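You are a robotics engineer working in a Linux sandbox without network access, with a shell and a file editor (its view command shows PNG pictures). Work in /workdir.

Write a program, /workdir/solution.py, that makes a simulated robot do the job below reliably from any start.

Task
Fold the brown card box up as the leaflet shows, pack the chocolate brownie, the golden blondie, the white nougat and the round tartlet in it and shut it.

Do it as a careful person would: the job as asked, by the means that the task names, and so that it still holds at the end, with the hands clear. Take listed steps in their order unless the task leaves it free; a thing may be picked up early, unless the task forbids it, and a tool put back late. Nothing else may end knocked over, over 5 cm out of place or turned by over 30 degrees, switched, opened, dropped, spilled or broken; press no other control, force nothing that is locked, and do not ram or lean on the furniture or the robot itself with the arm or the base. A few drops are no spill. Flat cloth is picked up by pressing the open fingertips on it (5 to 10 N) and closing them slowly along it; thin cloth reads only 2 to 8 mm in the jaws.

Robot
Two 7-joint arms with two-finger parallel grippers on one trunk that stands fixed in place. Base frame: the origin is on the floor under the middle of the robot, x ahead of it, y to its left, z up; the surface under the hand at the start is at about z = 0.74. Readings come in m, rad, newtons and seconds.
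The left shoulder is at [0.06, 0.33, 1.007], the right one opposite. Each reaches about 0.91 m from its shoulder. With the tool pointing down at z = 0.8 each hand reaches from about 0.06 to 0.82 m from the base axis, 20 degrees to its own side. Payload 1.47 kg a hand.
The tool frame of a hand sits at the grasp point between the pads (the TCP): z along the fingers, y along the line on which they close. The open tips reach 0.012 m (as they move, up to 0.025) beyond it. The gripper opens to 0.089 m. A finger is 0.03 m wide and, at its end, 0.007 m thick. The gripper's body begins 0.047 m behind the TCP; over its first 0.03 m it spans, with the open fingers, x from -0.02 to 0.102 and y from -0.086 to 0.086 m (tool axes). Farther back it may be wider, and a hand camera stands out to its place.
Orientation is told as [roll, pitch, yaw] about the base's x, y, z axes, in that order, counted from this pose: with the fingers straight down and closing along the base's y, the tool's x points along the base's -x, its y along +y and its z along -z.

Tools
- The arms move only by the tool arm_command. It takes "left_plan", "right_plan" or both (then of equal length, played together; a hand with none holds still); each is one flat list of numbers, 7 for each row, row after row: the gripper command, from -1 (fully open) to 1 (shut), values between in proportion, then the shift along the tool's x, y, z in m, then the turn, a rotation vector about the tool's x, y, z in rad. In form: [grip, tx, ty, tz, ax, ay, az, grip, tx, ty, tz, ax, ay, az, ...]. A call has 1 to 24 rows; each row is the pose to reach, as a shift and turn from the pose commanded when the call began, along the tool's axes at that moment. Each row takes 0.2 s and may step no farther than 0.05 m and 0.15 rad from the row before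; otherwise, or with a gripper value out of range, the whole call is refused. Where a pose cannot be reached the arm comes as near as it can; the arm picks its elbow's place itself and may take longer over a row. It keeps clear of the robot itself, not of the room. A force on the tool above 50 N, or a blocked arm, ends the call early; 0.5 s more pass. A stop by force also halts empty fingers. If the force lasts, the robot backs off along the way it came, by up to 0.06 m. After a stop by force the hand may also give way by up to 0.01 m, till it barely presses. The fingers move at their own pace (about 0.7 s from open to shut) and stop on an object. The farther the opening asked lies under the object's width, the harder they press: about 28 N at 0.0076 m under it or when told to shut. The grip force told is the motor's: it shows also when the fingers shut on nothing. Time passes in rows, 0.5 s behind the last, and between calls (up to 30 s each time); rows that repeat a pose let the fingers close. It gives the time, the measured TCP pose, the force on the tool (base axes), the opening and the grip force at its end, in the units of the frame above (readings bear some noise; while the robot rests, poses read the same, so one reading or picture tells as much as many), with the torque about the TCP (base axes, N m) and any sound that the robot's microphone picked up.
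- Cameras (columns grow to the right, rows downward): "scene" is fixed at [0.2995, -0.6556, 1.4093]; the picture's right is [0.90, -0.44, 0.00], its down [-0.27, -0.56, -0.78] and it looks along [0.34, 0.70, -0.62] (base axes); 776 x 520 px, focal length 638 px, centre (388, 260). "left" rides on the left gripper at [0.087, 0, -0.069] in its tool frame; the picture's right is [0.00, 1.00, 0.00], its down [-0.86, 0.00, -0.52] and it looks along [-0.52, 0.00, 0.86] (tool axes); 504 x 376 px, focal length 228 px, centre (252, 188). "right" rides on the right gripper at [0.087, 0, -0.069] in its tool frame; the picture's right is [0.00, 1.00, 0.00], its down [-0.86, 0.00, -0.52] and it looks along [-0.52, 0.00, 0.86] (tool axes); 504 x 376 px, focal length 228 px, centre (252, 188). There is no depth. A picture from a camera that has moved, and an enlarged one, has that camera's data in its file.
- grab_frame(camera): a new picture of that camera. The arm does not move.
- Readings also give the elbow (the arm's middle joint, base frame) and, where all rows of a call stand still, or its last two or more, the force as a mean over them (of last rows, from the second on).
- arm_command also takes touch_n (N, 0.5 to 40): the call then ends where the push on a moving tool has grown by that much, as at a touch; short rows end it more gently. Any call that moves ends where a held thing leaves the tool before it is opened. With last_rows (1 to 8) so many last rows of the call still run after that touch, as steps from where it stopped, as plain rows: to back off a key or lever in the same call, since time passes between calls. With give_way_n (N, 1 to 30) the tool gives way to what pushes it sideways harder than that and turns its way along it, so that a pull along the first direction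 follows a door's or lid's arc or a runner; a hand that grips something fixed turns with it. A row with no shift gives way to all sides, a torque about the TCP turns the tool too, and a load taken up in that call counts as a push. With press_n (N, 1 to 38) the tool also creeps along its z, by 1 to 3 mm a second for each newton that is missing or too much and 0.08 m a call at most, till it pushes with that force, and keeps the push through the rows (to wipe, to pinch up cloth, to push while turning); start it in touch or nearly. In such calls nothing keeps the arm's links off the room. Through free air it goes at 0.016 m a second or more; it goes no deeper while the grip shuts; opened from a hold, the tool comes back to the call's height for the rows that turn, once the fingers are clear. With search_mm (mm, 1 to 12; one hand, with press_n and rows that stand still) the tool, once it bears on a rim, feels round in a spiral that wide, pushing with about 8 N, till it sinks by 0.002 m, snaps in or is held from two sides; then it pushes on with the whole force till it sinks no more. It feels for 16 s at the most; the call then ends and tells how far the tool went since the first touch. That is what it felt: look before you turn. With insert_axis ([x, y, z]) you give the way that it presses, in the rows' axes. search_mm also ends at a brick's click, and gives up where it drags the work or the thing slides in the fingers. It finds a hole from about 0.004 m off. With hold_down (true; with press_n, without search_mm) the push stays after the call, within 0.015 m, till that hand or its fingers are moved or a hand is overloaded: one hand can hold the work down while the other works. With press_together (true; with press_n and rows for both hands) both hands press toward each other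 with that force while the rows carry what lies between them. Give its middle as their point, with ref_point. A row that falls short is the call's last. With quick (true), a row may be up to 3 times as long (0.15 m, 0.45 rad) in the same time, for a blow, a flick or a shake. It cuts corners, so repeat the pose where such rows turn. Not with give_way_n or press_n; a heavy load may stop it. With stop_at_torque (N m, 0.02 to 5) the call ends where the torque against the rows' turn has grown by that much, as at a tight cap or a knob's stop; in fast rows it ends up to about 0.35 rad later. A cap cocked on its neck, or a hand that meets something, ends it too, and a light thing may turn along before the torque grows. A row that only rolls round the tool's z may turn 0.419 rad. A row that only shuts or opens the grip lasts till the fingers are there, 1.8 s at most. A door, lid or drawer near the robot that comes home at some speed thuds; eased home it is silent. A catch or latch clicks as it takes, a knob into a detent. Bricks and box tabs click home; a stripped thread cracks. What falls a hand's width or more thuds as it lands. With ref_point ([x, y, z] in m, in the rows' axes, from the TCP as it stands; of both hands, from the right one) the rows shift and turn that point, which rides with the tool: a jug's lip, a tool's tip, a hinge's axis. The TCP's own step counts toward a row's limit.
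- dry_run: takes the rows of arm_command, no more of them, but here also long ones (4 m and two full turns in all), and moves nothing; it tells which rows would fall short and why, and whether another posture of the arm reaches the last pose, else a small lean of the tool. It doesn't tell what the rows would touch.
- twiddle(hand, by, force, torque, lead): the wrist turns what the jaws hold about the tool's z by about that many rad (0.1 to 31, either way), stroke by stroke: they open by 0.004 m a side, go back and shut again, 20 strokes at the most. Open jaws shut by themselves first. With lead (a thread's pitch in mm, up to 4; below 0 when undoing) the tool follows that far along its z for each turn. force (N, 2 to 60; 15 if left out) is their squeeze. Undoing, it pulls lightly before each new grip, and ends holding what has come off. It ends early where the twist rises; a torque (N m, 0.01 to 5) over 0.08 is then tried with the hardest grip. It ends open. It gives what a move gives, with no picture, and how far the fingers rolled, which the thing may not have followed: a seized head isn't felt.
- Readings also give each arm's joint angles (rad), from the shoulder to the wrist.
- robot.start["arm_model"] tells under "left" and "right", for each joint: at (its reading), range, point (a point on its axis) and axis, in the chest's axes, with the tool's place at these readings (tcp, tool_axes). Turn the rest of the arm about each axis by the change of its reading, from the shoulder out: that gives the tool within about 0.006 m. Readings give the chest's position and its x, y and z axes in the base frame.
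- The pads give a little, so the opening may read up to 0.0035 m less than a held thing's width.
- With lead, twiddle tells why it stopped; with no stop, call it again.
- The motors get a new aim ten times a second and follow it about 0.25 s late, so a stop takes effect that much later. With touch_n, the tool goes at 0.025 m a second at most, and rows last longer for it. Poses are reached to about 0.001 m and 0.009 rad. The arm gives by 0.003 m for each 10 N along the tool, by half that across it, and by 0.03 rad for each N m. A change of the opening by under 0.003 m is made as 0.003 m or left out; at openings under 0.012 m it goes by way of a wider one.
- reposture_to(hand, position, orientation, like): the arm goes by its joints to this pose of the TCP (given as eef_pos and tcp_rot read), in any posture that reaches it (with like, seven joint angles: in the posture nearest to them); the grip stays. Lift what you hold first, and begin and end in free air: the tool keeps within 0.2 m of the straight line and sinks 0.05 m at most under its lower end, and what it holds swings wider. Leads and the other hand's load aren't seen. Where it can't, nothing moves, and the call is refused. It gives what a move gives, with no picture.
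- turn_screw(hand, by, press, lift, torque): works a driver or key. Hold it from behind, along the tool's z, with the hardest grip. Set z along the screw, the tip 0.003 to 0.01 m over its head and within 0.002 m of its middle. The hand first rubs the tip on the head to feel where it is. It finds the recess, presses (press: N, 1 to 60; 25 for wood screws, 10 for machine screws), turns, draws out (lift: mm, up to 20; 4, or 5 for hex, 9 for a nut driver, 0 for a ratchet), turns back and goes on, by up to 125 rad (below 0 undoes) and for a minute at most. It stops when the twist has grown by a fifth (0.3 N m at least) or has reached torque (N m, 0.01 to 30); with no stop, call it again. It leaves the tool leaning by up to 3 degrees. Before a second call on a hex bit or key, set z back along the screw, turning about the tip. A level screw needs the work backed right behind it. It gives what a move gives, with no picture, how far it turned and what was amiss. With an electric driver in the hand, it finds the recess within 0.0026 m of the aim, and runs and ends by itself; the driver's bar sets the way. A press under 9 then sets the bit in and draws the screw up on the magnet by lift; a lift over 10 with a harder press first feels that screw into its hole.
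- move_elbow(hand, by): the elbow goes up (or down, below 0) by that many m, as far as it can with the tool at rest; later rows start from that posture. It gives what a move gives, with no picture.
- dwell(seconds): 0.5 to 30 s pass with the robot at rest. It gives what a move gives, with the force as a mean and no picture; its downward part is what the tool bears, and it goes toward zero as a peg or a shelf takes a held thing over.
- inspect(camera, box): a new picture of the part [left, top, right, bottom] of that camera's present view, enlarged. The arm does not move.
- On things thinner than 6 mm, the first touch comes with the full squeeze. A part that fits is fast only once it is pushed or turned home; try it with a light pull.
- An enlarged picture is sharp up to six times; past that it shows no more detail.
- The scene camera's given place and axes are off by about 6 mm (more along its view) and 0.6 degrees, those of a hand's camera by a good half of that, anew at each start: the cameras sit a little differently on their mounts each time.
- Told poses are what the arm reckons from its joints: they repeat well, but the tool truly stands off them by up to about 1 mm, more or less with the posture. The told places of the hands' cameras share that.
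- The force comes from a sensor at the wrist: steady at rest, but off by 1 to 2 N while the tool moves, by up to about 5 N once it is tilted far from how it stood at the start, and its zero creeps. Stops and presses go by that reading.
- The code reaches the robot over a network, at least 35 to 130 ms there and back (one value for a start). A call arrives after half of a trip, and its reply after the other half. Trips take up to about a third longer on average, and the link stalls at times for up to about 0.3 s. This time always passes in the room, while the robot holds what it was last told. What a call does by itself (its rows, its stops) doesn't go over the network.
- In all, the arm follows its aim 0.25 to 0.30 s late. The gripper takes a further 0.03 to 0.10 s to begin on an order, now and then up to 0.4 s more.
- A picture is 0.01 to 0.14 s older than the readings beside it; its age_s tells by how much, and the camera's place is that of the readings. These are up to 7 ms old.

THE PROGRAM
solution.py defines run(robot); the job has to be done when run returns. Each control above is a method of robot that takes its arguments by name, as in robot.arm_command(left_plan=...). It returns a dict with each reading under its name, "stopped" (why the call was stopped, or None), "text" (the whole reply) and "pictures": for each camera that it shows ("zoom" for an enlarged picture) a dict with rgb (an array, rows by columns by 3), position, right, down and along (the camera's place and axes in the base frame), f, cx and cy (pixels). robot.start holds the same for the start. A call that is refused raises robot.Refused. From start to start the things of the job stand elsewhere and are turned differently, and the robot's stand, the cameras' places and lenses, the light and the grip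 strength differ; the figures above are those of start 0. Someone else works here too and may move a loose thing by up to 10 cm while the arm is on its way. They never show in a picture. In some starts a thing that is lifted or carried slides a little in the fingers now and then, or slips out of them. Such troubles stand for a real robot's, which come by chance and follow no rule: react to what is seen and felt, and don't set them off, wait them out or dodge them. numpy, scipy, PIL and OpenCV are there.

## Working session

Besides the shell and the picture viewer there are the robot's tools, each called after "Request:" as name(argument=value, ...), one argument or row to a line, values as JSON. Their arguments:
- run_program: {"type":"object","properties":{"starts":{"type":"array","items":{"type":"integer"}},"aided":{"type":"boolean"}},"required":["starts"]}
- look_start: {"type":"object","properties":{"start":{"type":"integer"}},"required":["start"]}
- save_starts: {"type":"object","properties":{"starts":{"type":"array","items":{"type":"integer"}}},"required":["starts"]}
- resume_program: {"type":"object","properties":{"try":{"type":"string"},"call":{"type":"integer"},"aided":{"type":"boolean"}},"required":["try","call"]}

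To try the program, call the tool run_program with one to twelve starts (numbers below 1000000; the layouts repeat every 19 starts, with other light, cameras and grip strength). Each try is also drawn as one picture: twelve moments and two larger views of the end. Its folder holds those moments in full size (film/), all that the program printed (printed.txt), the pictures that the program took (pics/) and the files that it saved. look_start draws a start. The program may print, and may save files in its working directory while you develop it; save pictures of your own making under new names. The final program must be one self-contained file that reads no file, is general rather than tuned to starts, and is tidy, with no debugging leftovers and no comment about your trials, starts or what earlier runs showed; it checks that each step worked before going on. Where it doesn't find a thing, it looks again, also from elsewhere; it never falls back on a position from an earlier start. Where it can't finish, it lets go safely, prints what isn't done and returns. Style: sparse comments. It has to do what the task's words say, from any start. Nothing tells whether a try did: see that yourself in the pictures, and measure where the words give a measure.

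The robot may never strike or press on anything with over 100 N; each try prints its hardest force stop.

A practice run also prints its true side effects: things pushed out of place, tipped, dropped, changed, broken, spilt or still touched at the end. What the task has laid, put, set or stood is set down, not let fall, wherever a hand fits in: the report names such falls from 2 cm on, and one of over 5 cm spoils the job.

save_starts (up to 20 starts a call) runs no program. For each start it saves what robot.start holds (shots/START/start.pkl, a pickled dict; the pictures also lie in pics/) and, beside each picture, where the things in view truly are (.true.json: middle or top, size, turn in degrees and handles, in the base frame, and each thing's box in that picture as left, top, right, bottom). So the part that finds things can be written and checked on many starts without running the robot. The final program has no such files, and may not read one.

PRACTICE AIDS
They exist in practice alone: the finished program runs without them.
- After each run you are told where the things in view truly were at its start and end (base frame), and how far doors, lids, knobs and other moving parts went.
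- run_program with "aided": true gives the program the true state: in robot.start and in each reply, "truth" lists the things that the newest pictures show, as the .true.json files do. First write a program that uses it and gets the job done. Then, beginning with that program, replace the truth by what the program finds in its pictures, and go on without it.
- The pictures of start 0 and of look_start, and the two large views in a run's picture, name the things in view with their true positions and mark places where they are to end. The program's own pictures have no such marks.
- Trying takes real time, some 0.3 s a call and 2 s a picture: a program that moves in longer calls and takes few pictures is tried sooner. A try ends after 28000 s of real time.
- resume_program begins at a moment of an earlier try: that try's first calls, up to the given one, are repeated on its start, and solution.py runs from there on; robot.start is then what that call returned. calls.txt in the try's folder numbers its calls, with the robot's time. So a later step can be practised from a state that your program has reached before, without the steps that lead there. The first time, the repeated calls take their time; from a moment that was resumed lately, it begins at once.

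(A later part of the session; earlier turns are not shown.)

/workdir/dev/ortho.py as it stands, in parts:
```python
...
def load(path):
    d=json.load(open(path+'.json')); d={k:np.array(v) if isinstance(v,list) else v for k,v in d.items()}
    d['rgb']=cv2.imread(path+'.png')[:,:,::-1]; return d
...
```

```bash
cd /workdir/dev; cat s4.py s0.py r1.py r6.py r7.py fake.py; cat mk.sh p.sh mont.py
```

```text
def behind_lid(B, back, lid, rise=0.0):
    """The right hand's shut fingers, their narrow side against the outside of the lid."""
    o, along, inward = lid_axes(back, lid)
    touch = o + along * LID - Z * 0.015 if back + lid < 90 else o + along * (LID - 0.015)
    return B.pose(touch - inward * CARD / 2 + vec(0.0, 0.015, rise), lean_to(X, 10) @ upright(90), 0)


def before_front(B, y, z, tilt=25):
    R = lean_to(-Y, tilt) @ upright(-90)
    return B.pose(vec(0, y, z) + R[:, 0] * 0.015, R, 0.06)


def across_wing(B, side, back, fold, w=0.034, off=0.0):
    """Jaws that span the wing from its crease to its edge."""
    o, along, inward = lid_axes(back, 0)
    out, under = side * X * cos(fold) + inward * sin(fold), inward * cos(fold) - side * X * sin(fold)
    R = slanted(-under, along, 45)
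    tip = o + side * LID_X * X + along * 0.075 + out * 0.018 + under * 0.002
    return B.pose(tip - R[:, 2] * off, R, w)


def set_wing(g, S, side):
    B = station(*S)
    at = lambda fold, w=0.034, off=0.0: across_wing(B, side, REST, fold, w, off)
    p, R, w = at(80, 0.08, 0.06)
    g.travel(right=(p + Z * 0.03, R, w))
    g.move('right', (p, R, w), at(80, 0.08), step=0.025)
    g.move('right', *[at(80, w) for w in (0.065, 0.05, 0.042, 0.034)], STAY, STAY); say(g, 'clamped'); print(g.width('right'), g.last['right_grip_force'])
    for part in np.array_split(np.arange(85, 157, 5), 3):
        g.move('right', *[at(a) for a in part]); say(g, part[-1])
    crease_in(g)
    g.move('right', *[at(a) for a in np.linspace(155, 95, 8)])
    g.move('right', at(95, 0.06), STAY, STAY, at(95, 0.06, 0.06)); say(g, 'set')
    g.shift('right', Z * 0.1)


def across_tuck(B, back, lid, fold, tool, w=None, off=0.0):
    """Jaws that span the tuck from its crease to its edge, `tool` degrees ahead of the lid."""
    o, along, inward = lid_axes(back, lid)
    up, across = along * cos(tool) + inward * sin(tool), inward * cos(tool) - along * sin(tool)
    span = FLAP_LEN * sin(fold - tool) + float(np.interp(fold - tool, [90, 120, 170], [-0.004, 0, 0.005]))
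    middle = o + along * LID + 0.015 * X + across * (max(span, FLAP_LEN * sin(fold - tool)) / 2 - 0.0015)
    return B.pose(middle + up * (FLAP_LEN * cos(fold - tool) - 0.01 + off), slanted(up, X, 8), w or span)


def set_tuck(g, S):
    B = station(*S)
    at = lambda w=None, off=0.0: across_tuck(B, REST - 3, 0, 80, -10, w, off)
    p, R, w = at(0.08, 0.06)
    g.travel(right=(p + Z * 0.02, R, w))
    g.move('right', at(0.08), step=0.025)
    g.move('right', *[at(w) for w in (0.065, 0.05, 0.042, None)], STAY, STAY); say(g, 'clamped'); print(g.width('right'), g.last['right_grip_force'])
    steps = [((*S[:3], S[3] * (1 - t)), (REST - 3 + (85 - REST) * t, 8 * t, 80 + 55 * t, -10 + 55 * t)) for t in np.linspace(0, 1, 14)]
    g.go({'left': [on_front(station(*s)) for s, _ in steps], 'right': [across_tuck(station(*s), *a) for s, a in steps]}); say(g, 'turned')
    B = station(*S[:3])
    for fold, tool in ((140, 35), (144, 25), (148, 14), (155, 4), (163, 0), (171, 0)):
        g.move('right', across_tuck(B, 82, 8, fold, tool), STAY, step=0.004, turn=0.07); say(g, (fold, tool)); print('     w', g.width('right'), g.last['right_grip_force'])
    crease_in(g)
    g.move('right', *[across_tuck(B, 80, 6, a, 0, w) for a, w in ((160, 0.02), (145, 0.03), (125, 0.042), (110, 0.055), (110, 0.06))])
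    g.move('right', across_tuck(B, 72, 2, 110, 14, 0.065), across_tuck(B, 72, 2, 110, 14, 0.065, 0.06), step=0.015); say(g, 'set')


def shut(g, B):
    g.travel(left=before_front(B, -0.11, 0.1, 40), right=behind_lid(B, 30, 0, 0.13))
    g.go({'left': [before_front(B, -0.095, 0.036, 40), before_front(B, -0.079, 0.036, 40)], 'right': [behind_lid(B, 30, 0)]}, step=0.02)
    g.move('right', *[behind_lid(B, 30 + 60 * t, 8 * t) for t in np.linspace(0, 1, 10)]); say(g, 'up', B)
    for a in (25, 40, 50, 60, 70, 78):
        g.move('right', behind_lid(B, 90, a - 8), behind_lid(B, 90, a - 4), behind_lid(B, 90, a), step=0.008); say(g, a, B)
        if g.force('right')[2] > 12: return
    snap(g, B, (0, 0, 0.05), 150)
    g.move('left', before_front(B, -0.11, 0.06, 40))
    for a in (82, 86, 89, 91, 93):
        g.move('right', behind_lid(B, 90, a), step=0.005); say(g, a, B)
    crease_in(g)
    g.shift('right', Z * 0.1, step=0.01); mark(g, 'shut')
    g.travel(left=(vec(0.4, 0.25, 1.0), upright(0), 0), right=(vec(0.42, -0.1, 1.05), upright(0), 0))
    g.last = g.robot.dwell(seconds=10)
    snap(g, B, (0, 0, 0.03), 130); say(g, 'end', B, 'scene')


LID_SPOTS = [(0, 0.285), (-0.1, 0.2), (0.1, 0.2), (-0.06, 0.14), (0.06, 0.14), (-0.06, 0.245), (0.06, 0.245)]
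FLAT_SPOTS = LID_SPOTS + [(x, y) for x in (-0.11, 0, 0.11) for y in (-0.055, 0.055)] + [(-0.06, -0.15), (0.06, -0.15)]
TRAY_SPOTS = LID_SPOTS + [(0, 0)]


def reaching(h, p, roll=0.0):
    """Tool axes for a fingertip at p: leaning toward the shoulder as far as the reach needs."""
    d = np.asarray(p[:2]) - SHOULDER[h]
    tilt = float(np.interp(np.linalg.norm(d), [0.55, 0.8], [0, 27]))
    side = Y if h == 'left' else -Y
    return lean_to(vec(*-d, 0), tilt) @ lean_to(side, 8) @ upright(heading(d) + roll)


def between(A, B, t, about=(0, 0, 0)):
    yaw = A.yaw + (B.yaw - A.yaw) * t
    return Frame(A.at(about) * (1 - t) + B.at(about) * t - rot(Z, yaw) @ about, yaw)


def pick_spots(frames, spots, edge):
    best = None
    for a in spots:
        for b in spots:
            P, Q = (np.array([F.at(*s, 0)[:2] for F in frames]) for s in (a, b))
            far = [np.linalg.norm(p - SHOULDER[h], axis=1) for h, p in zip(HANDS, (P, Q))]
            apart, beside = math.dist(a, b), (P - Q)[:, 1].min()
            if apart < 0.16 or beside < 0 or np.max(far) > 0.8 or np.min(far) < 0.32 or min(P[:, 0].min(), Q[:, 0].min()) < edge + 0.03:
                continue
            score = min(apart, 0.3) + min(beside, 0.15) - 2 * max(0, np.max(far) - 0.7)
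            if best is None or score > best[0]:
                best = score, a, b
    return best and best[1:]


def drag(g, B, goal, spots, edge, about):
    """Slide the blank with a fingertip of each hand pressed on it, as far toward `goal` as one stroke goes."""
    for share in (1, 0.7, 0.5, 0.35, 0.2):
        pair = abs(goal.yaw - B.yaw) * share < 100 and pick_spots([between(B, goal, t, about) for t in np.linspace(0, share, 6)], spots, edge)
        if pair:
            break
    else:
        return False
    print('drag', share, pair)
    turn = (goal.yaw - B.yaw) * share
    def pose(h, s, t, z):
        p = between(B, goal, t * share, about).at(*s, z)
        R = reaching(h, p, turn * (t - 0.5) * 0.5)
        return p - R[:, 2] * tip_reach(0), R, 0
    spot = dict(zip(HANDS, pair))
    g.travel(**{h: pose(h, s, 0, 0.1) for h, s in spot.items()})
    g.go({h: [pose(h, s, 0, 0.014)] for h, s in spot.items()})
    zero = {h: g.force(h) for h in HANDS}
    g.go({h: [pose(h, s, 0, 0.003)] for h, s in spot.items()}, step=0.004)
    for h in HANDS:
        g.bear(h, -8 * Z, zero[h])
    say(g, 'press')
    lead = {h: g.cmd[h][0] - pose(h, s, 0, 0)[0] for h, s in spot.items()}
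    n = max(3, math.ceil(max(abs(turn) / 4, np.linalg.norm(goal.at(about) - B.at(about)) * share / 0.012)))
    g.go({h: [(p + lead[h], R, w) for p, R, w in (pose(h, s, t, 0) for t in np.arange(1, n + 1) / n)] for h, s in spot.items()})
    say(g, 'dragged'); E = between(B, goal, share, about); print('   wanted', E.o, E.yaw)
    g.go({h: [(g.pose(h)[0] + Z * 0.004, None, None), (g.pose(h)[0] + Z * 0.1, None, None)] for h in HANDS})
    return True


def bring(g, B, middle, yaw, spots, edge, about):
    for _ in range(6):
        goal = Frame(vec(*middle, 0.74) - rot(Z, yaw) @ about, yaw)
        if abs(yaw - B.yaw) < 5 and np.linalg.norm(goal.at(about) - B.at(about)) < 0.015:
            return True
        was = B.yaw
        if not drag(g, B, goal, spots, edge, about):
            return False
        locate(g, B)
        B.yaw = wrap(B.yaw, (was + yaw) / 2)


def run(robot):
    g = Rig(robot)
    B = true_box(g)
    for h, y in (('left', 0.25), ('right', -0.3)):
        g.reposture(h, (0.45, y, 0.98), upright(0))
    tray(g, B)
    say(g, 'tray', B)
    raise_front(g, B)
    roll_front(g, B)


def run(robot):
    g = Rig(robot)
    g.last = {**g.last, 'truth': robot.grab_frame(camera='scene')['truth']}
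    B = true_box(g)
    if g.last['clock'] < 1:
        for h, y in (('left', 0.25), ('right', -0.3)):
            g.reposture(h, (0.45, y, 0.98), upright(0))
    g.travel(right=(vec(0.42, -0.42, 1.05), upright(0), 0.04))
    import os
    P = dict(y1=-0.15, yaw1=-115, T1=45, y2=-0.15, yaw2=-100, T2=30, y3=-0.25, yaw3=-85, T3=38, y4=-0.18, yaw4=-95, T4=40)
    P.update(eval(os.environ.get('P', '{}')))
    B = lid_flaps(g, B, float(os.environ.get('GX', 0.42)), P)
    mark(g, 'flaps')
    g.move('left', on_front(B, 0.03), STAY, STAY, on_front(B, 0.03, 0.09))
    locate(g, B) if g.last['clock'] > 200 else None
    shut(g, B)


def run(robot):
    g = Rig(robot)
    g.last = {**g.last, 'truth': robot.grab_frame(camera='scene')['truth']}
    S = (0.42, -0.25, -85, 38)
    if g.last['clock'] < 1:
        for h, y in (('left', 0.25), ('right', -0.3)):
            g.reposture(h, (0.45, y, 0.98), upright(0))
        g.travel(left=on_front(station(*S)))
    g.cmd['left'][2] = 0
    g.travel(right=(vec(0.45, -0.25, 1.15), upright(-60), 0.03))
    S = carry(g, S, (0.42, -0.18, -95, 42))
    set_tuck(g, S)
    B = station(*S[:3])
    g.travel(right=(vec(0.6, -0.25, 1.05), upright(0), 0))
    g.move('left', on_front(B, 0.03), STAY, STAY, on_front(B, 0.03, 0.1))
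    mark(g, 'free')
    locate(g, B) if g.last['clock'] > 200 else None
    shut(g, B)
"""kinematic stand-in: python3 dev/fake.py start [x y yaw] -> runs solution.run, reports reach + hand clearance"""
import warnings; warnings.simplefilter("ignore")
import sys, pickle, json, importlib.util, inspect, numpy as np
from scipy.spatial.transform import Rotation as Rot
from scipy.spatial import cKDTree
DOWN = np.diag([-1.0, 1.0, -1.0])
def tip(w): return float(np.interp(w, [0, 0.02, 0.04, 0.05, 0.06, 0.075, 0.0888], [0.0245, 0.0252, 0.0245, 0.0232, 0.0215, 0.0178, 0.0130]))
def boxpts(x0, x1, y0, y1, z0, z1, d=0.006):
    g = [np.linspace(a, b, max(2, int(abs(b - a) / d) + 1)) for a, b in ((x0, x1), (y0, y1), (z0, z1))]
    P = np.stack(np.meshgrid(*g, indexing='ij'), -1); m = np.ones(P.shape[:3], bool); m[1:-1, 1:-1, 1:-1] = False
    return P[m]
def cyl(r, z0, z1):
    a = np.linspace(0, 2 * np.pi, 36, endpoint=False)
    return np.array([(r * np.cos(t), r * np.sin(t), z) for t in a for z in np.arange(z0, z1, 0.008)])
FIX = np.vstack([boxpts(-.022, .022, -.051, .051, -.1, -.047), boxpts(-.056, -.032, -.025, .025, -.12, -.08), boxpts(.075, .108, -.022, .022, -.1, -.06),
                 boxpts(.03, .08, -.012, .012, -.15, -.09), cyl(.046, -.29, -.085)])
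def hand(w):
    t = tip(w); out = [FIX]
    for s in (-1, 1):
        out.append(boxpts(-.016, .016, s * w / 2, s * (w / 2 + .006), t - .039, t, .004))
        for u in np.linspace(0, 1, 10): out.append(boxpts(-.016 + .006 * u, .016 - .006 * u, s * (w / 2 + .005 + .033 * u), s * (w / 2 + .006 + .033 * u), t - .046 * u - .001, t - .046 * u))
        out.append(boxpts(-.016, .016, s * w / 2, s * (w / 2 + .041), t - .07, t - .046))
    return np.vstack(out)
class Arm:
    def __init__(s, m, chest):
        s.at = np.array(m['at']); s.rng = np.array(m['range']); s.pt = np.array(m['point']) + chest; s.ax = np.array(m['axis']); s.ax /= np.linalg.norm(s.ax, axis=1)[:, None]
        s.tcp = np.array(m['tcp']) + chest; s.R = Rot.from_matrix(np.array(m['tool_axes']).T).as_matrix(); s.q = s.at.copy()
    def fk(s, q):
        R, t = np.eye(3), np.zeros(3); P, A = [], []
        for i in range(7):
            P.append(R @ s.pt[i] + t); A.append(R @ s.ax[i])
            Ri = Rot.from_rotvec(s.ax[i] * (q[i] - s.at[i])).as_matrix()
            t = t + R @ (s.pt[i] - Ri @ s.pt[i]); R = R @ Ri
        return R @ s.tcp + t, R @ s.R, np.array(P), np.array(A)
    def ik(s, p, R, n=40):
        q = s.q.copy(); mid = s.rng.mean(1); half = (s.rng[:, 1] - s.rng[:, 0]) / 2
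        for it in range(n):
            p1, R1, P, A = s.fk(q)
            e = np.r_[p - p1, 0.3 * Rot.from_matrix(R @ R1.T).as_rotvec()]
            if it > 3 and np.linalg.norm(e) < 2e-4: break
            J = np.vstack([np.cross(A, p1 - P).T, 0.3 * A.T])
            Ji = J.T @ np.linalg.inv(J @ J.T + 1e-4 * np.eye(6))
            u = (q - mid) / half
            dq = Ji @ e + (np.eye(7) - Ji @ J) @ (-0.6 * u ** 5) * (it < 20)
            q = np.clip(q + dq * min(1, 0.3 / np.abs(dq).max()), s.rng[:, 0], s.rng[:, 1])
        s.q = q
        return np.linalg.norm(e)
    def links(s):
        P = s.fk(s.q)[2]
        return np.vstack([np.linspace(P[3], P[4], 14), np.linspace(P[4], P[6], 5)])
class Fake:
    class Refused(Exception): pass
    def __init__(s, start, box=None):
        s.start = pickle.load(open(f'/workdir/shots/{start}/start.pkl', 'rb'))
        s.truth = json.load(open(f'/workdir/shots/{start}/pics/000_scene.true.json'))['things']
        if box:
            for t in s.truth:
                if t['name'] == 'brown card box': t['centre'] = [box[0], box[1], 0.741]; t['yaw'] = box[2]
        s.start['truth'] = s.truth; s.r = dict(s.start); s.rows = 0; s.calls = 0
        s.arm = {h: Arm(s.start['arm_model'][h], np.array(s.start['chest position'])) for h in ('left', 'right')}
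        s.cmd = {h: [np.array(s.r[h + '_eef_pos']), Rot.from_euler('xyz', s.r[h + '_tcp_rot']).as_matrix() @ DOWN, 0.0888] for h in s.arm}
    def arm_command(s, left_plan=None, right_plan=None, **kw):
        plans = {h: np.reshape(p, (-1, 7)) for h, p in (('left', left_plan), ('right', right_plan)) if p}
        base = {h: list(s.cmd[h]) for h in plans}; worst = {}; gap = 9; arm = 9; low = 9; lim = {}
        n = len(next(iter(plans.values()))); s.rows += n + 2.5; s.calls += 1
        for k in range(n):
            for h, P in plans.items():
                p, R, _ = base[h]; s.cmd[h] = [p + R @ P[k, 1:4], R @ Rot.from_rotvec(P[k, 4:]).as_matrix(), (1 - P[k, 0]) / 2 * 0.0888]
                a = s.arm[h]; worst[h] = max(worst.get(h, 0), a.ik(*s.cmd[h][:2]))
                for j in np.nonzero(np.minimum(a.q - a.rng[:, 0], a.rng[:, 1] - a.q) < 0.1)[0]: lim[h[0] + str(j + 1)] = 1
            if k % 2 == 0 or k == n - 1:
                C = {h: hand(c[2]) @ c[1].T + c[0] for h, c in s.cmd.items()}
                if np.linalg.norm(s.cmd['left'][0] - s.cmd['right'][0]) < 0.45:
                    gap = min(gap, cKDTree(C['left']).query(C['right'], distance_upper_bound=0.03)[0].min())
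                    L = {h: a.links() for h, a in s.arm.items()}
                    arm = min(arm, cKDTree(L['left']).query(L['right'])[0].min() - 0.1, cKDTree(L['left']).query(C['right'][::5])[0].min() - 0.05, cKDTree(L['right']).query(C['left'][::5])[0].min() - 0.05)
                low = min(low, min(C[h][:len(FIX), 2].min() for h in plans) - 0.74)
        msg = [f'REACH {h} {e*1000:.0f}mm' for h, e in worst.items() if e > 0.001] + [f'GAP {gap*1000:.0f}'] * bool(gap < 0.015) + [f'ARM {arm*1000:.0f}'] * bool(arm < 0.01) + [f'LOW {low*1000:.0f}'] * bool(low < 0.02) + [f'LIM {list(lim)}'] * bool(lim)
        if msg:
            st = [f'{f.function}:{f.lineno}' for f in inspect.stack() if f.filename.endswith('solution.py') and f.function not in ('go', 'move', 'shift', 'go_checked', 'travel')]
            print('   !!', '<'.join(st[:3]), *msg)
        s.r = dict(s.r, stopped=None, clock=s.rows * 0.2)
        for h, (p, R, w) in s.cmd.items():
            s.r[h + '_eef_pos'] = p; s.r[h + '_tcp_rot'] = Rot.from_matrix(R @ DOWN).as_euler('xyz'); s.r[h + '_grip_width'] = w; s.r[h + '_joint angles'] = s.arm[h].q
        return s.r
    def reposture_to(s, hand, position, orientation, like):
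        a = s.arm[hand]; a.q = np.array(like, float); s.cmd[hand][:2] = np.array(position), Rot.from_euler('xyz', orientation).as_matrix() @ DOWN
        a.ik(*s.cmd[hand][:2], n=200); s.rows += 20
        return s.arm_command(**{hand + '_plan': [1 - 2 * s.cmd[hand][2] / 0.0888, 0, 0, 0, 0, 0, 0]})
    def grab_frame(s, camera): return s.r
    def inspect(s, camera, box): return s.r
    def dwell(s, seconds): return s.r
if __name__ == '__main__':
    spec = importlib.util.spec_from_file_location('solution', '/workdir/solution.py'); m = importlib.util.module_from_spec(spec); spec.loader.exec_module(m)
    m.say = lambda *a, **k: None; m.Rig.bear = lambda self, h, force, *a, **k: force
    r = Fake(int(sys.argv[1]), [float(x) for x in sys.argv[2:5]] or None); m.run(r); print('time', round(r.rows * 0.2), 'calls', r.calls)
#!/bin/bash
cd /workdir; cat "$@" > solution.py; python3 -m py_compile solution.py
#!/bin/bash
# print head of the last run's printed.txt (the part that the tool reply cuts)
f=$(/workdir/dev/last.sh)/printed.txt; n=$(wc -c < $f); head -c $((n>1800 ? n-1800 : 0)) $f | cut -c1-${1:-200}
import sys,glob,cv2,numpy as np
fs=sys.argv[3:]; n=int(sys.argv[1]); W=int(sys.argv[2])
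ims=[]
for f in fs:
    im=cv2.imread(f); im=cv2.resize(im,(W,W*2//3),interpolation=cv2.INTER_AREA)
    cv2.putText(im,f.split('/')[-1][:-4],(4,14),0,0.5,(0,0,255),1); ims.append(im)
while len(ims)%n: ims.append(np.zeros_like(ims[0]))
cv2.imwrite('/workdir/view/o.png',np.vstack([np.hstack(ims[i:i+n]) for i in range(0,len(ims),n)]))
```

```bash
cd /workdir; ls view pics | head -60; ls runs | tail -12; ls runs/043_start0 runs/043_start0/film runs/043_start0/pics | head -80; cat runs/043_start0/printed.txt | tail -60
```

```text
pics:

view:
all0.png
all1.png
o.png
032_start0
033_start0
034_start0
035_start0
036_start0
037_start0
038_start0
039_start0
040_start0
041_start0
042_start0
043_start0
runs/043_start0:
calls.txt
film
film.png
pics
printed.txt
solution.py

runs/043_start0/film:
00_358s.png
01_383s.png
02_405s.png
03_405s.png
04_420s.png
05_448s.png
06_473s.png
07_476s.png
08_509s.png
09_509s.png
10_509s.png
11_509s.png

runs/043_start0/pics:
235_scene.json
235_scene.png
264_scene.json
264_scene.png
265_zoom.json
265_zoom.png
278_zoom.json
278_zoom.png
279_scene.json
279_scene.png
clamped: fw=90 iw=104 lbe=96 llw=86 ls=89 lid=-2 lf=79 rlw=85 rs=89 wt=77 box[0.478, -0.187, 0.792] -95.0 42 |l F[-1 -2  7] e[-1 -1  1] w10 
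0.0395 16.2
turned: lid=8 lf=134 box[0.499, -0.189, 0.742] -95.0 0 |l F[ 1 -1  9] e[ 1 -1  3] w10 
(140, 35): lid=11 lf=127 box[0.499, -0.189, 0.741] -95.0 0 |l F[ 1 -1  9] e[ 1 -1  3] w10 |r F[ 1 -2  8] e[4 0 7] w38 
     w 0.0381 9.1
(144, 25): lid=13 lf=130 |l F[ 0 -1 10] e[ 1 -1  3] w10 |r F[ 1 -1  8] e[3 0 7] w37 
     w 0.0372 11.6
(148, 14): lid=10 lf=145 box[0.499, -0.189, 0.742] -95.0 0 |l F[ 0  0 10] e[ 0 -1  2] w10 
     w 0.0297 1.8
(155, 4): bw=81 lf=152 |l F[ 0 -1 10] e[ 0 -1  2] w10 |r F[0 0 0] e[1 0 2] w22 
     w 0.0221 1.9
   STOP: stopped in row 2 (right hand): the held thing left the tool; the commanded pose is now the measured 
(163, 0): lid=7 lf=162 box[0.498, -0.189, 0.742] -95.0 0 |l F[-1 -1  4] e[ 0 -1  2] w10 stopped in row 2 (right hand): the held thing left
     w 0.0143 1.9
(171, 0): lf=167 |l F[-2  2  4] e[ 0 -1  2] w10 
     w 0.0109 2.3
set: bw=38 lf=100 rbe=94 box[0.499, -0.189, 0.742] -95.0 0 |l F[-1  0  1] e[ 0 -1  2] w10 
MARK free t=457.2 bw=38 fw=90 iw=104 lbe=96 ls=89 lf=100 rbe=94 rlw=85 rs=89 wt=75 box[0.498, -0.188, 0.741] -95.0 0
up: bw=90 llw=86 lid=7 box[0.498, -0.189, 0.742] -95.0 1 
25: lid=23 box[0.498, -0.188, 0.743] -95.0 1 
40: lid=38 
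50: lid=49 
60: lid=59 box[0.497, -0.188, 0.742] -95.0 1 
70: lid=69 rlw=87 box[0.497, -0.188, 0.741] -95.0 0 
78: lid=77 
82: lid=82 rfe=90 box[0.496, -0.188, 0.741] -95.0 0 
86: lid=85 
89: lid=88 box[0.495, -0.189, 0.741] -95.0 0 
91: lid=90 |r F[1 0 2] e[0 1 2] w0 
93: lid=92 |r F[ 1 -2  7] e[0 1 2] w0 
MARK shut t=491.8 bw=78 fw=90 iw=104 llw=88 ls=90 lid=61 lf=99 rfe=90 rlw=87 rs=90 wt=75 box[0.495, -0.189, 0.742] -95.0 0
end: lbe=89 lid=55 
```

View /workdir/start0/pics/000_scene.png

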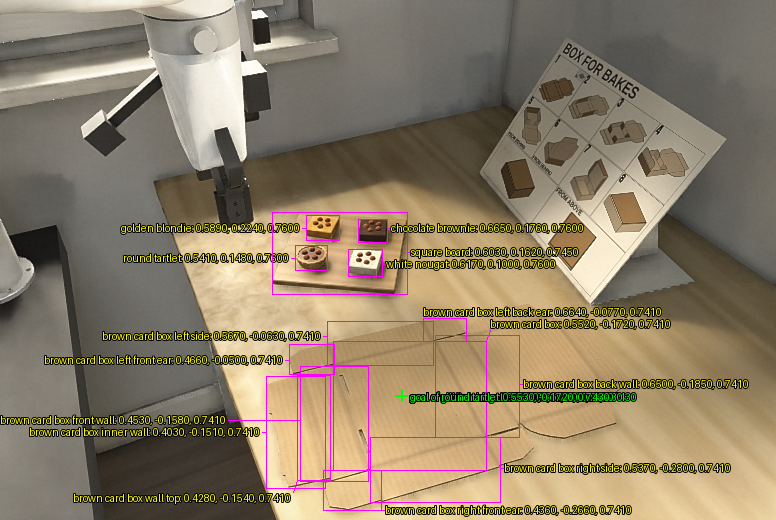

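```bash
cd /workdir; ls runs; ls runs/00[0-3]*/pics | head -60
```

```text
002_start16
003_start0
004_start0
005_start2
006_start2
007_start2
008_start2
009_start2
010_start2
011_start2
012_start2
013_start2
014_start2
015_start2
016_start0
017_start0
018_start0
019_start0
020_start0
021_start0
022_start0
023_start0
024_start0
025_start0
026_start0
027_start0
028_start0
029_start0
030_start0
031_start0
032_start0
033_start0
034_start0
035_start0
036_start0
037_start0
038_start0
039_start0
040_start0
041_start0
042_start0
043_start0
runs/002_start16/pics:
000_left.json
000_left.png
000_right.json
000_right.png
000_scene.json
000_scene.png
001_zoom.json
001_zoom.png
002_zoom.json
002_zoom.png
003_zoom.json
003_zoom.png
004_zoom.json
004_zoom.png
005_zoom.json
005_zoom.png
006_zoom.json
006_zoom.png
007_zoom.json
007_zoom.png
008_zoom.json
008_zoom.png
009_zoom.json
009_zoom.png

runs/003_start0/pics:
000_left.json
000_left.png
000_right.json
000_right.png
000_scene.json
000_scene.png
002_zoom.json
002_zoom.png
003_zoom.json
003_zoom.png
004_zoom.json
004_zoom.png
005_zoom.json
005_zoom.png
007_zoom.json
007_zoom.png
008_zoom.json
008_zoom.png
009_zoom.json
009_zoom.png
010_zoom.json
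010_zoom.png
```

```bash
cd /workdir; python3 dev/mont.py 3 600 runs/002_start16/pics/00[1-9]_zoom.png
```

```text
(no output)
```

View /workdir/view/o.png

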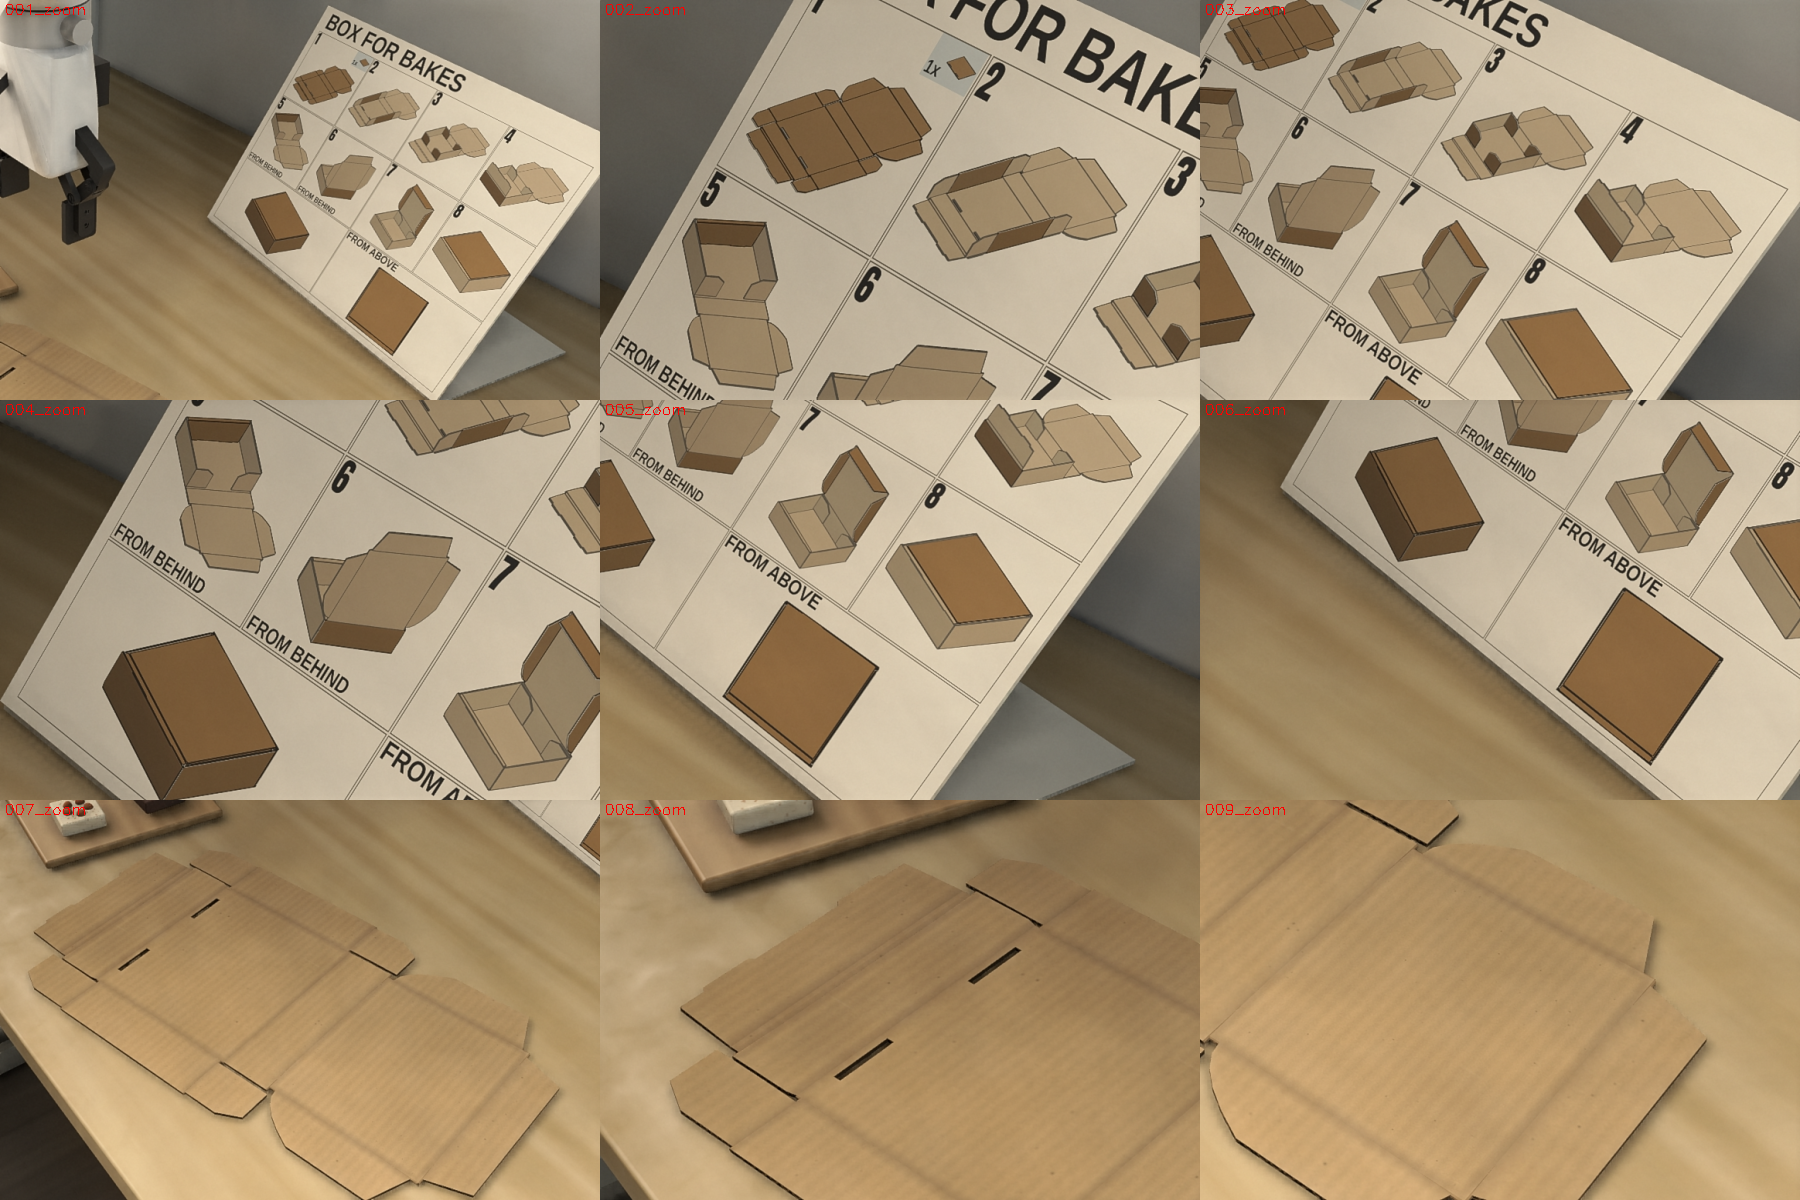

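```bash
cd /workdir; python3 - <<'E'
import json
d=json.load(open('shots/12/pics/000_scene.true.json'))
print({k:v for k,v in d.items() if k!='things'})
for t in d['things']: print(json.dumps(t)[:420])
E
cat dev/old_s4.py
```

```text
{'time_s': 0.0}
{"name": "brown card box", "centre": [0.554, -0.183, 0.741], "size": [0.173, 0.153, 0.003], "yaw": -101.0, "tilt": 0, "foot_top_z": [0.74, 0.743], "box": [307, 344, 440, 483]}
{"name": "chocolate brownie", "centre": [0.554, 0.062, 0.76], "size": [0.048, 0.048, 0.02], "yaw": -14.0, "tilt": 0, "foot_top_z": [0.75, 0.77], "box": [299, 249, 332, 282]}
{"name": "brown card box inside", "top": [0.556, -0.184, 0.743], "size": [0.146, 0.116], "yaw": -101.0}
{"name": "golden blondie", "centre": [0.64, 0.035, 0.76], "size": [0.048, 0.048, 0.02], "yaw": -24.0, "tilt": 0, "foot_top_z": [0.75, 0.77], "box": [357, 247, 390, 278]}
{"name": "white nougat", "centre": [0.582, 0.148, 0.76], "size": [0.048, 0.048, 0.02], "yaw": -21.0, "tilt": 0, "foot_top_z": [0.75, 0.77], "box": [300, 207, 332, 235]}
{"name": "round tartlet", "centre": [0.668, 0.12, 0.76], "size": [0.052, 0.052, 0.02], "yaw": -18.0, "tilt": 0, "foot_top_z": [0.75, 0.77], "box": [355, 202, 388, 231]}
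{"name": "brown card box wall top", "centre": [0.431, -0.16, 0.741], "moves": "turns", "axis": [0.19, 0.98, 0.0], "pivot": [0.435, -0.16, 0.741], "now": -0.0, "shut_open": [90.0, 0.0], "box": [270, 368, 284, 488]}
{"name": "brown card box front wall", "centre": [0.456, -0.165, 0.741], "moves": "turns", "axis": [0.19, 0.98, 0.0], "pivot": [0.479, -0.169, 0.741], "now": -0.0, "shut_open": [90.0, 0.0], "box": [274, 361, 320, 490]}
{"name": "brown card box inner wall", "centre": [0.406, -0.155, 0.741], "handles": [[0.392, -0.152, 0.741]], "moves": "turns", "axis": [0.19, 0.98, 0.0], "pivot": [0.428, -0.159, 0.741], "now": 0.0, "shut_open": [90.0, 0.0], "box": [237, 369, 279, 492]}
{"name": "brown card box right front ear", "centre": [0.433, -0.271, 0.741], "handles": [[0.412, -0.263, 0.741]], "moves": "turns", "axis": [0.19, 0.98, 0.0], "pivot": [0.461, -0.277, 0.741], "now": -0.0, "shut_open": [90.0, 0.0], "box": [276, 484, 327, 520]}
{"name": "brown card box left front ear", "centre": [0.475, -0.057, 0.741], "handles": [[0.451, -0.062, 0.741]], "moves": "turns", "axis": [0.19, 0.98, 0.0], "pivot": [0.503, -0.062, 0.741], "now": -0.0, "shut_open": [90.0, 0.0], "box": [266, 335, 309, 366]}
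{"name": "brown card box right side", "centre": [0.533, -0.291, 0.741], "moves": "turns", "axis": [-0.98, 0.19, 0.0], "pivot": [0.538, -0.268, 0.741], "now": 0.0, "shut_open": [90.0, 0.0], "box": [322, 461, 446, 519]}
{"name": "brown card box left side", "centre": [0.575, -0.076, 0.741], "moves": "turns", "axis": [0.98, -0.19, 0.0], "pivot": [0.57, -0.098, 0.741], "now": 0.0, "shut_open": [90.0, 0.0], "box": [305, 318, 411, 361]}
{"name": "brown card box back wall", "centre": [0.651, -0.202, 0.741], "moves": "turns", "axis": [-0.19, -0.98, 0.0], "pivot": [0.629, -0.198, 0.741], "now": -0.0, "shut_open": [90.0, 0.0], "box": [413, 339, 475, 461]}
{"name": "brown card box right back ear", "centre": [0.63, -0.309, 0.741], "handles": [[0.65, -0.308, 0.741]], "moves": "turns", "axis": [-0.19, -0.98, 0.0], "pivot": [0.605, -0.305, 0.741], "now": 0.0, "shut_open": [90.0, 0.0], "box": [438, 457, 484, 495]}
{"name": "brown card box left back ear", "centre": [0.671, -0.095, 0.741], "handles": [[0.688, -0.108, 0.741]], "moves": "turns", "axis": [-0.19, -0.98, 0.0], "pivot": [0.647, -0.089, 0.741], "now": 0.0, "shut_open": [90.0, 0.0], "box": [405, 316, 446, 343]}


def behind_lid(B, back, lid, rise=0.0):
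    """The right hand's shut fingers, their narrow side against the outside of the lid."""
    o, along, inward = lid_axes(back, lid)
    touch = o + along * LID - Z * 0.015 if back + lid < 90 else o + along * (LID - 0.015)
    return B.pose(touch - inward * CARD / 2 + vec(0.0, 0.015, rise), lean_to(X, 10) @ upright(90), 0)


def before_front(B, y, z, tilt=25):
    R = lean_to(-Y, tilt) @ upright(-90)
    return B.pose(vec(0, y, z) + R[:, 0] * 0.015, R, 0.06)


def across_wing(B, side, back, fold, w=0.034, off=0.0):
    """Jaws that span the wing from its crease to its edge."""
    o, along, inward = lid_axes(back, 0)
    out, under = side * X * cos(fold) + inward * sin(fold), inward * cos(fold) - side * X * sin(fold)
    R = slanted(-under, along, 45)
    tip = o + side * LID_X * X + along * 0.075 + out * 0.018 + under * 0.002
    return B.pose(tip - R[:, 2] * off, R, w)


def set_wing(g, S, side):
    B = station(*S)
    at = lambda fold, w=0.034, off=0.0: across_wing(B, side, REST, fold, w, off)
    p, R, w = at(80, 0.08, 0.06)
    g.travel(right=(p + Z * 0.03, R, w))
    g.move('right', (p, R, w), at(80, 0.08), step=0.025)
    g.move('right', *[at(80, w) for w in (0.065, 0.05, 0.042, 0.034)], STAY, STAY); say(g, 'clamped'); print(g.width('right'), g.last['right_grip_force'])
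    for part in np.array_split(np.arange(85, 157, 5), 3):
        g.move('right', *[at(a) for a in part]); say(g, part[-1])
    crease_in(g)
    g.move('right', *[at(a) for a in np.linspace(155, 95, 8)])
    g.move('right', at(95, 0.06), STAY, STAY, at(95, 0.06, 0.06)); say(g, 'set')
    g.shift('right', Z * 0.1)


def across_tuck(B, back, lid, fold, tool, w=None, off=0.0):
    """Jaws that span the tuck from its crease to its edge, `tool` degrees ahead of the lid."""
    o, along, inward = lid_axes(back, lid)
    up, across = along * cos(tool) + inward * sin(tool), inward * cos(tool) - along * sin(tool)
    span = FLAP_LEN * sin(fold - tool) + float(np.interp(fold - tool, [90, 120, 170], [-0.004, 0, 0.005]))
    middle = o + along * LID + 0.015 * X + across * (max(span, FLAP_LEN * sin(fold - tool)) / 2 - 0.0015)
    return B.pose(middle + up * (FLAP_LEN * cos(fold - tool) - 0.01 + off), slanted(up, X, 8), w or span)


def set_tuck(g, S):
    B = station(*S)
    at = lambda w=None, off=0.0: across_tuck(B, REST - 3, 0, 80, -10, w, off)
    p, R, w = at(0.08, 0.06)
    g.travel(right=(p + Z * 0.02, R, w))
    g.move('right', at(0.08), step=0.025)
    g.move('right', *[at(w) for w in (0.065, 0.05, 0.042, None)], STAY, STAY); say(g, 'clamped'); print(g.width('right'), g.last['right_grip_force'])
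    steps = [((*S[:3], S[3] * (1 - t)), (REST - 3 + (85 - REST) * t, 8 * t, 80 + 55 * t, -10 + 55 * t)) for t in np.linspace(0, 1, 14)]
    g.go({'left': [on_front(station(*s)) for s, _ in steps], 'right': [across_tuck(station(*s), *a) for s, a in steps]}); say(g, 'turned')
    B = station(*S[:3])
    for fold, tool in ((140, 35), (144, 25), (148, 14), (155, 4), (163, 0), (171, 0)):
        g.move('right', across_tuck(B, 82, 8, fold, tool), STAY, step=0.004, turn=0.07); say(g, (fold, tool)); print('     w', g.width('right'), g.last['right_grip_force'])
    crease_in(g)
    g.move('right', *[across_tuck(B, 80, 6, a, 0, w) for a, w in ((160, 0.02), (145, 0.03), (125, 0.042), (110, 0.055), (110, 0.06))])
    g.move('right', across_tuck(B, 72, 2, 110, 14, 0.065), across_tuck(B, 72, 2, 110, 14, 0.065, 0.06), step=0.015); say(g, 'set')


def shut(g, B):
    g.travel(left=before_front(B, -0.11, 0.1, 40), right=behind_lid(B, 30, 0, 0.13))
    g.go({'left': [before_front(B, -0.095, 0.036, 40), before_front(B, -0.079, 0.036, 40)], 'right': [behind_lid(B, 30, 0)]}, step=0.02)
    g.move('right', *[behind_lid(B, 30 + 60 * t, 8 * t) for t in np.linspace(0, 1, 10)]); say(g, 'up', B)
    for a in (25, 40, 50, 60, 70, 78):
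        g.move('right', behind_lid(B, 90, a - 8), behind_lid(B, 90, a - 4), behind_lid(B, 90, a), step=0.008); say(g, a, B)
        if g.force('right')[2] > 12: return
    snap(g, B, (0, 0, 0.05), 150)
    g.move('left', before_front(B, -0.11, 0.06, 40))
    for a in (82, 86, 89, 91, 93):
        g.move('right', behind_lid(B, 90, a), step=0.005); say(g, a, B)
    crease_in(g)
    g.shift('right', Z * 0.1, step=0.01); mark(g, 'shut')
    g.travel(left=(vec(0.4, 0.25, 1.0), upright(0), 0), right=(vec(0.42, -0.1, 1.05), upright(0), 0))
    g.last = g.robot.dwell(seconds=10)
    snap(g, B, (0, 0, 0.03), 130); say(g, 'end', B, 'scene')
```

```bash
cd /workdir; python3 dev/mont.py 2 800 runs/043_start0/pics/265_zoom.png runs/043_start0/pics/278_zoom.png runs/043_start0/film/06_473s.png runs/043_start0/film/07_476s.png
```

```text
(no output)
```

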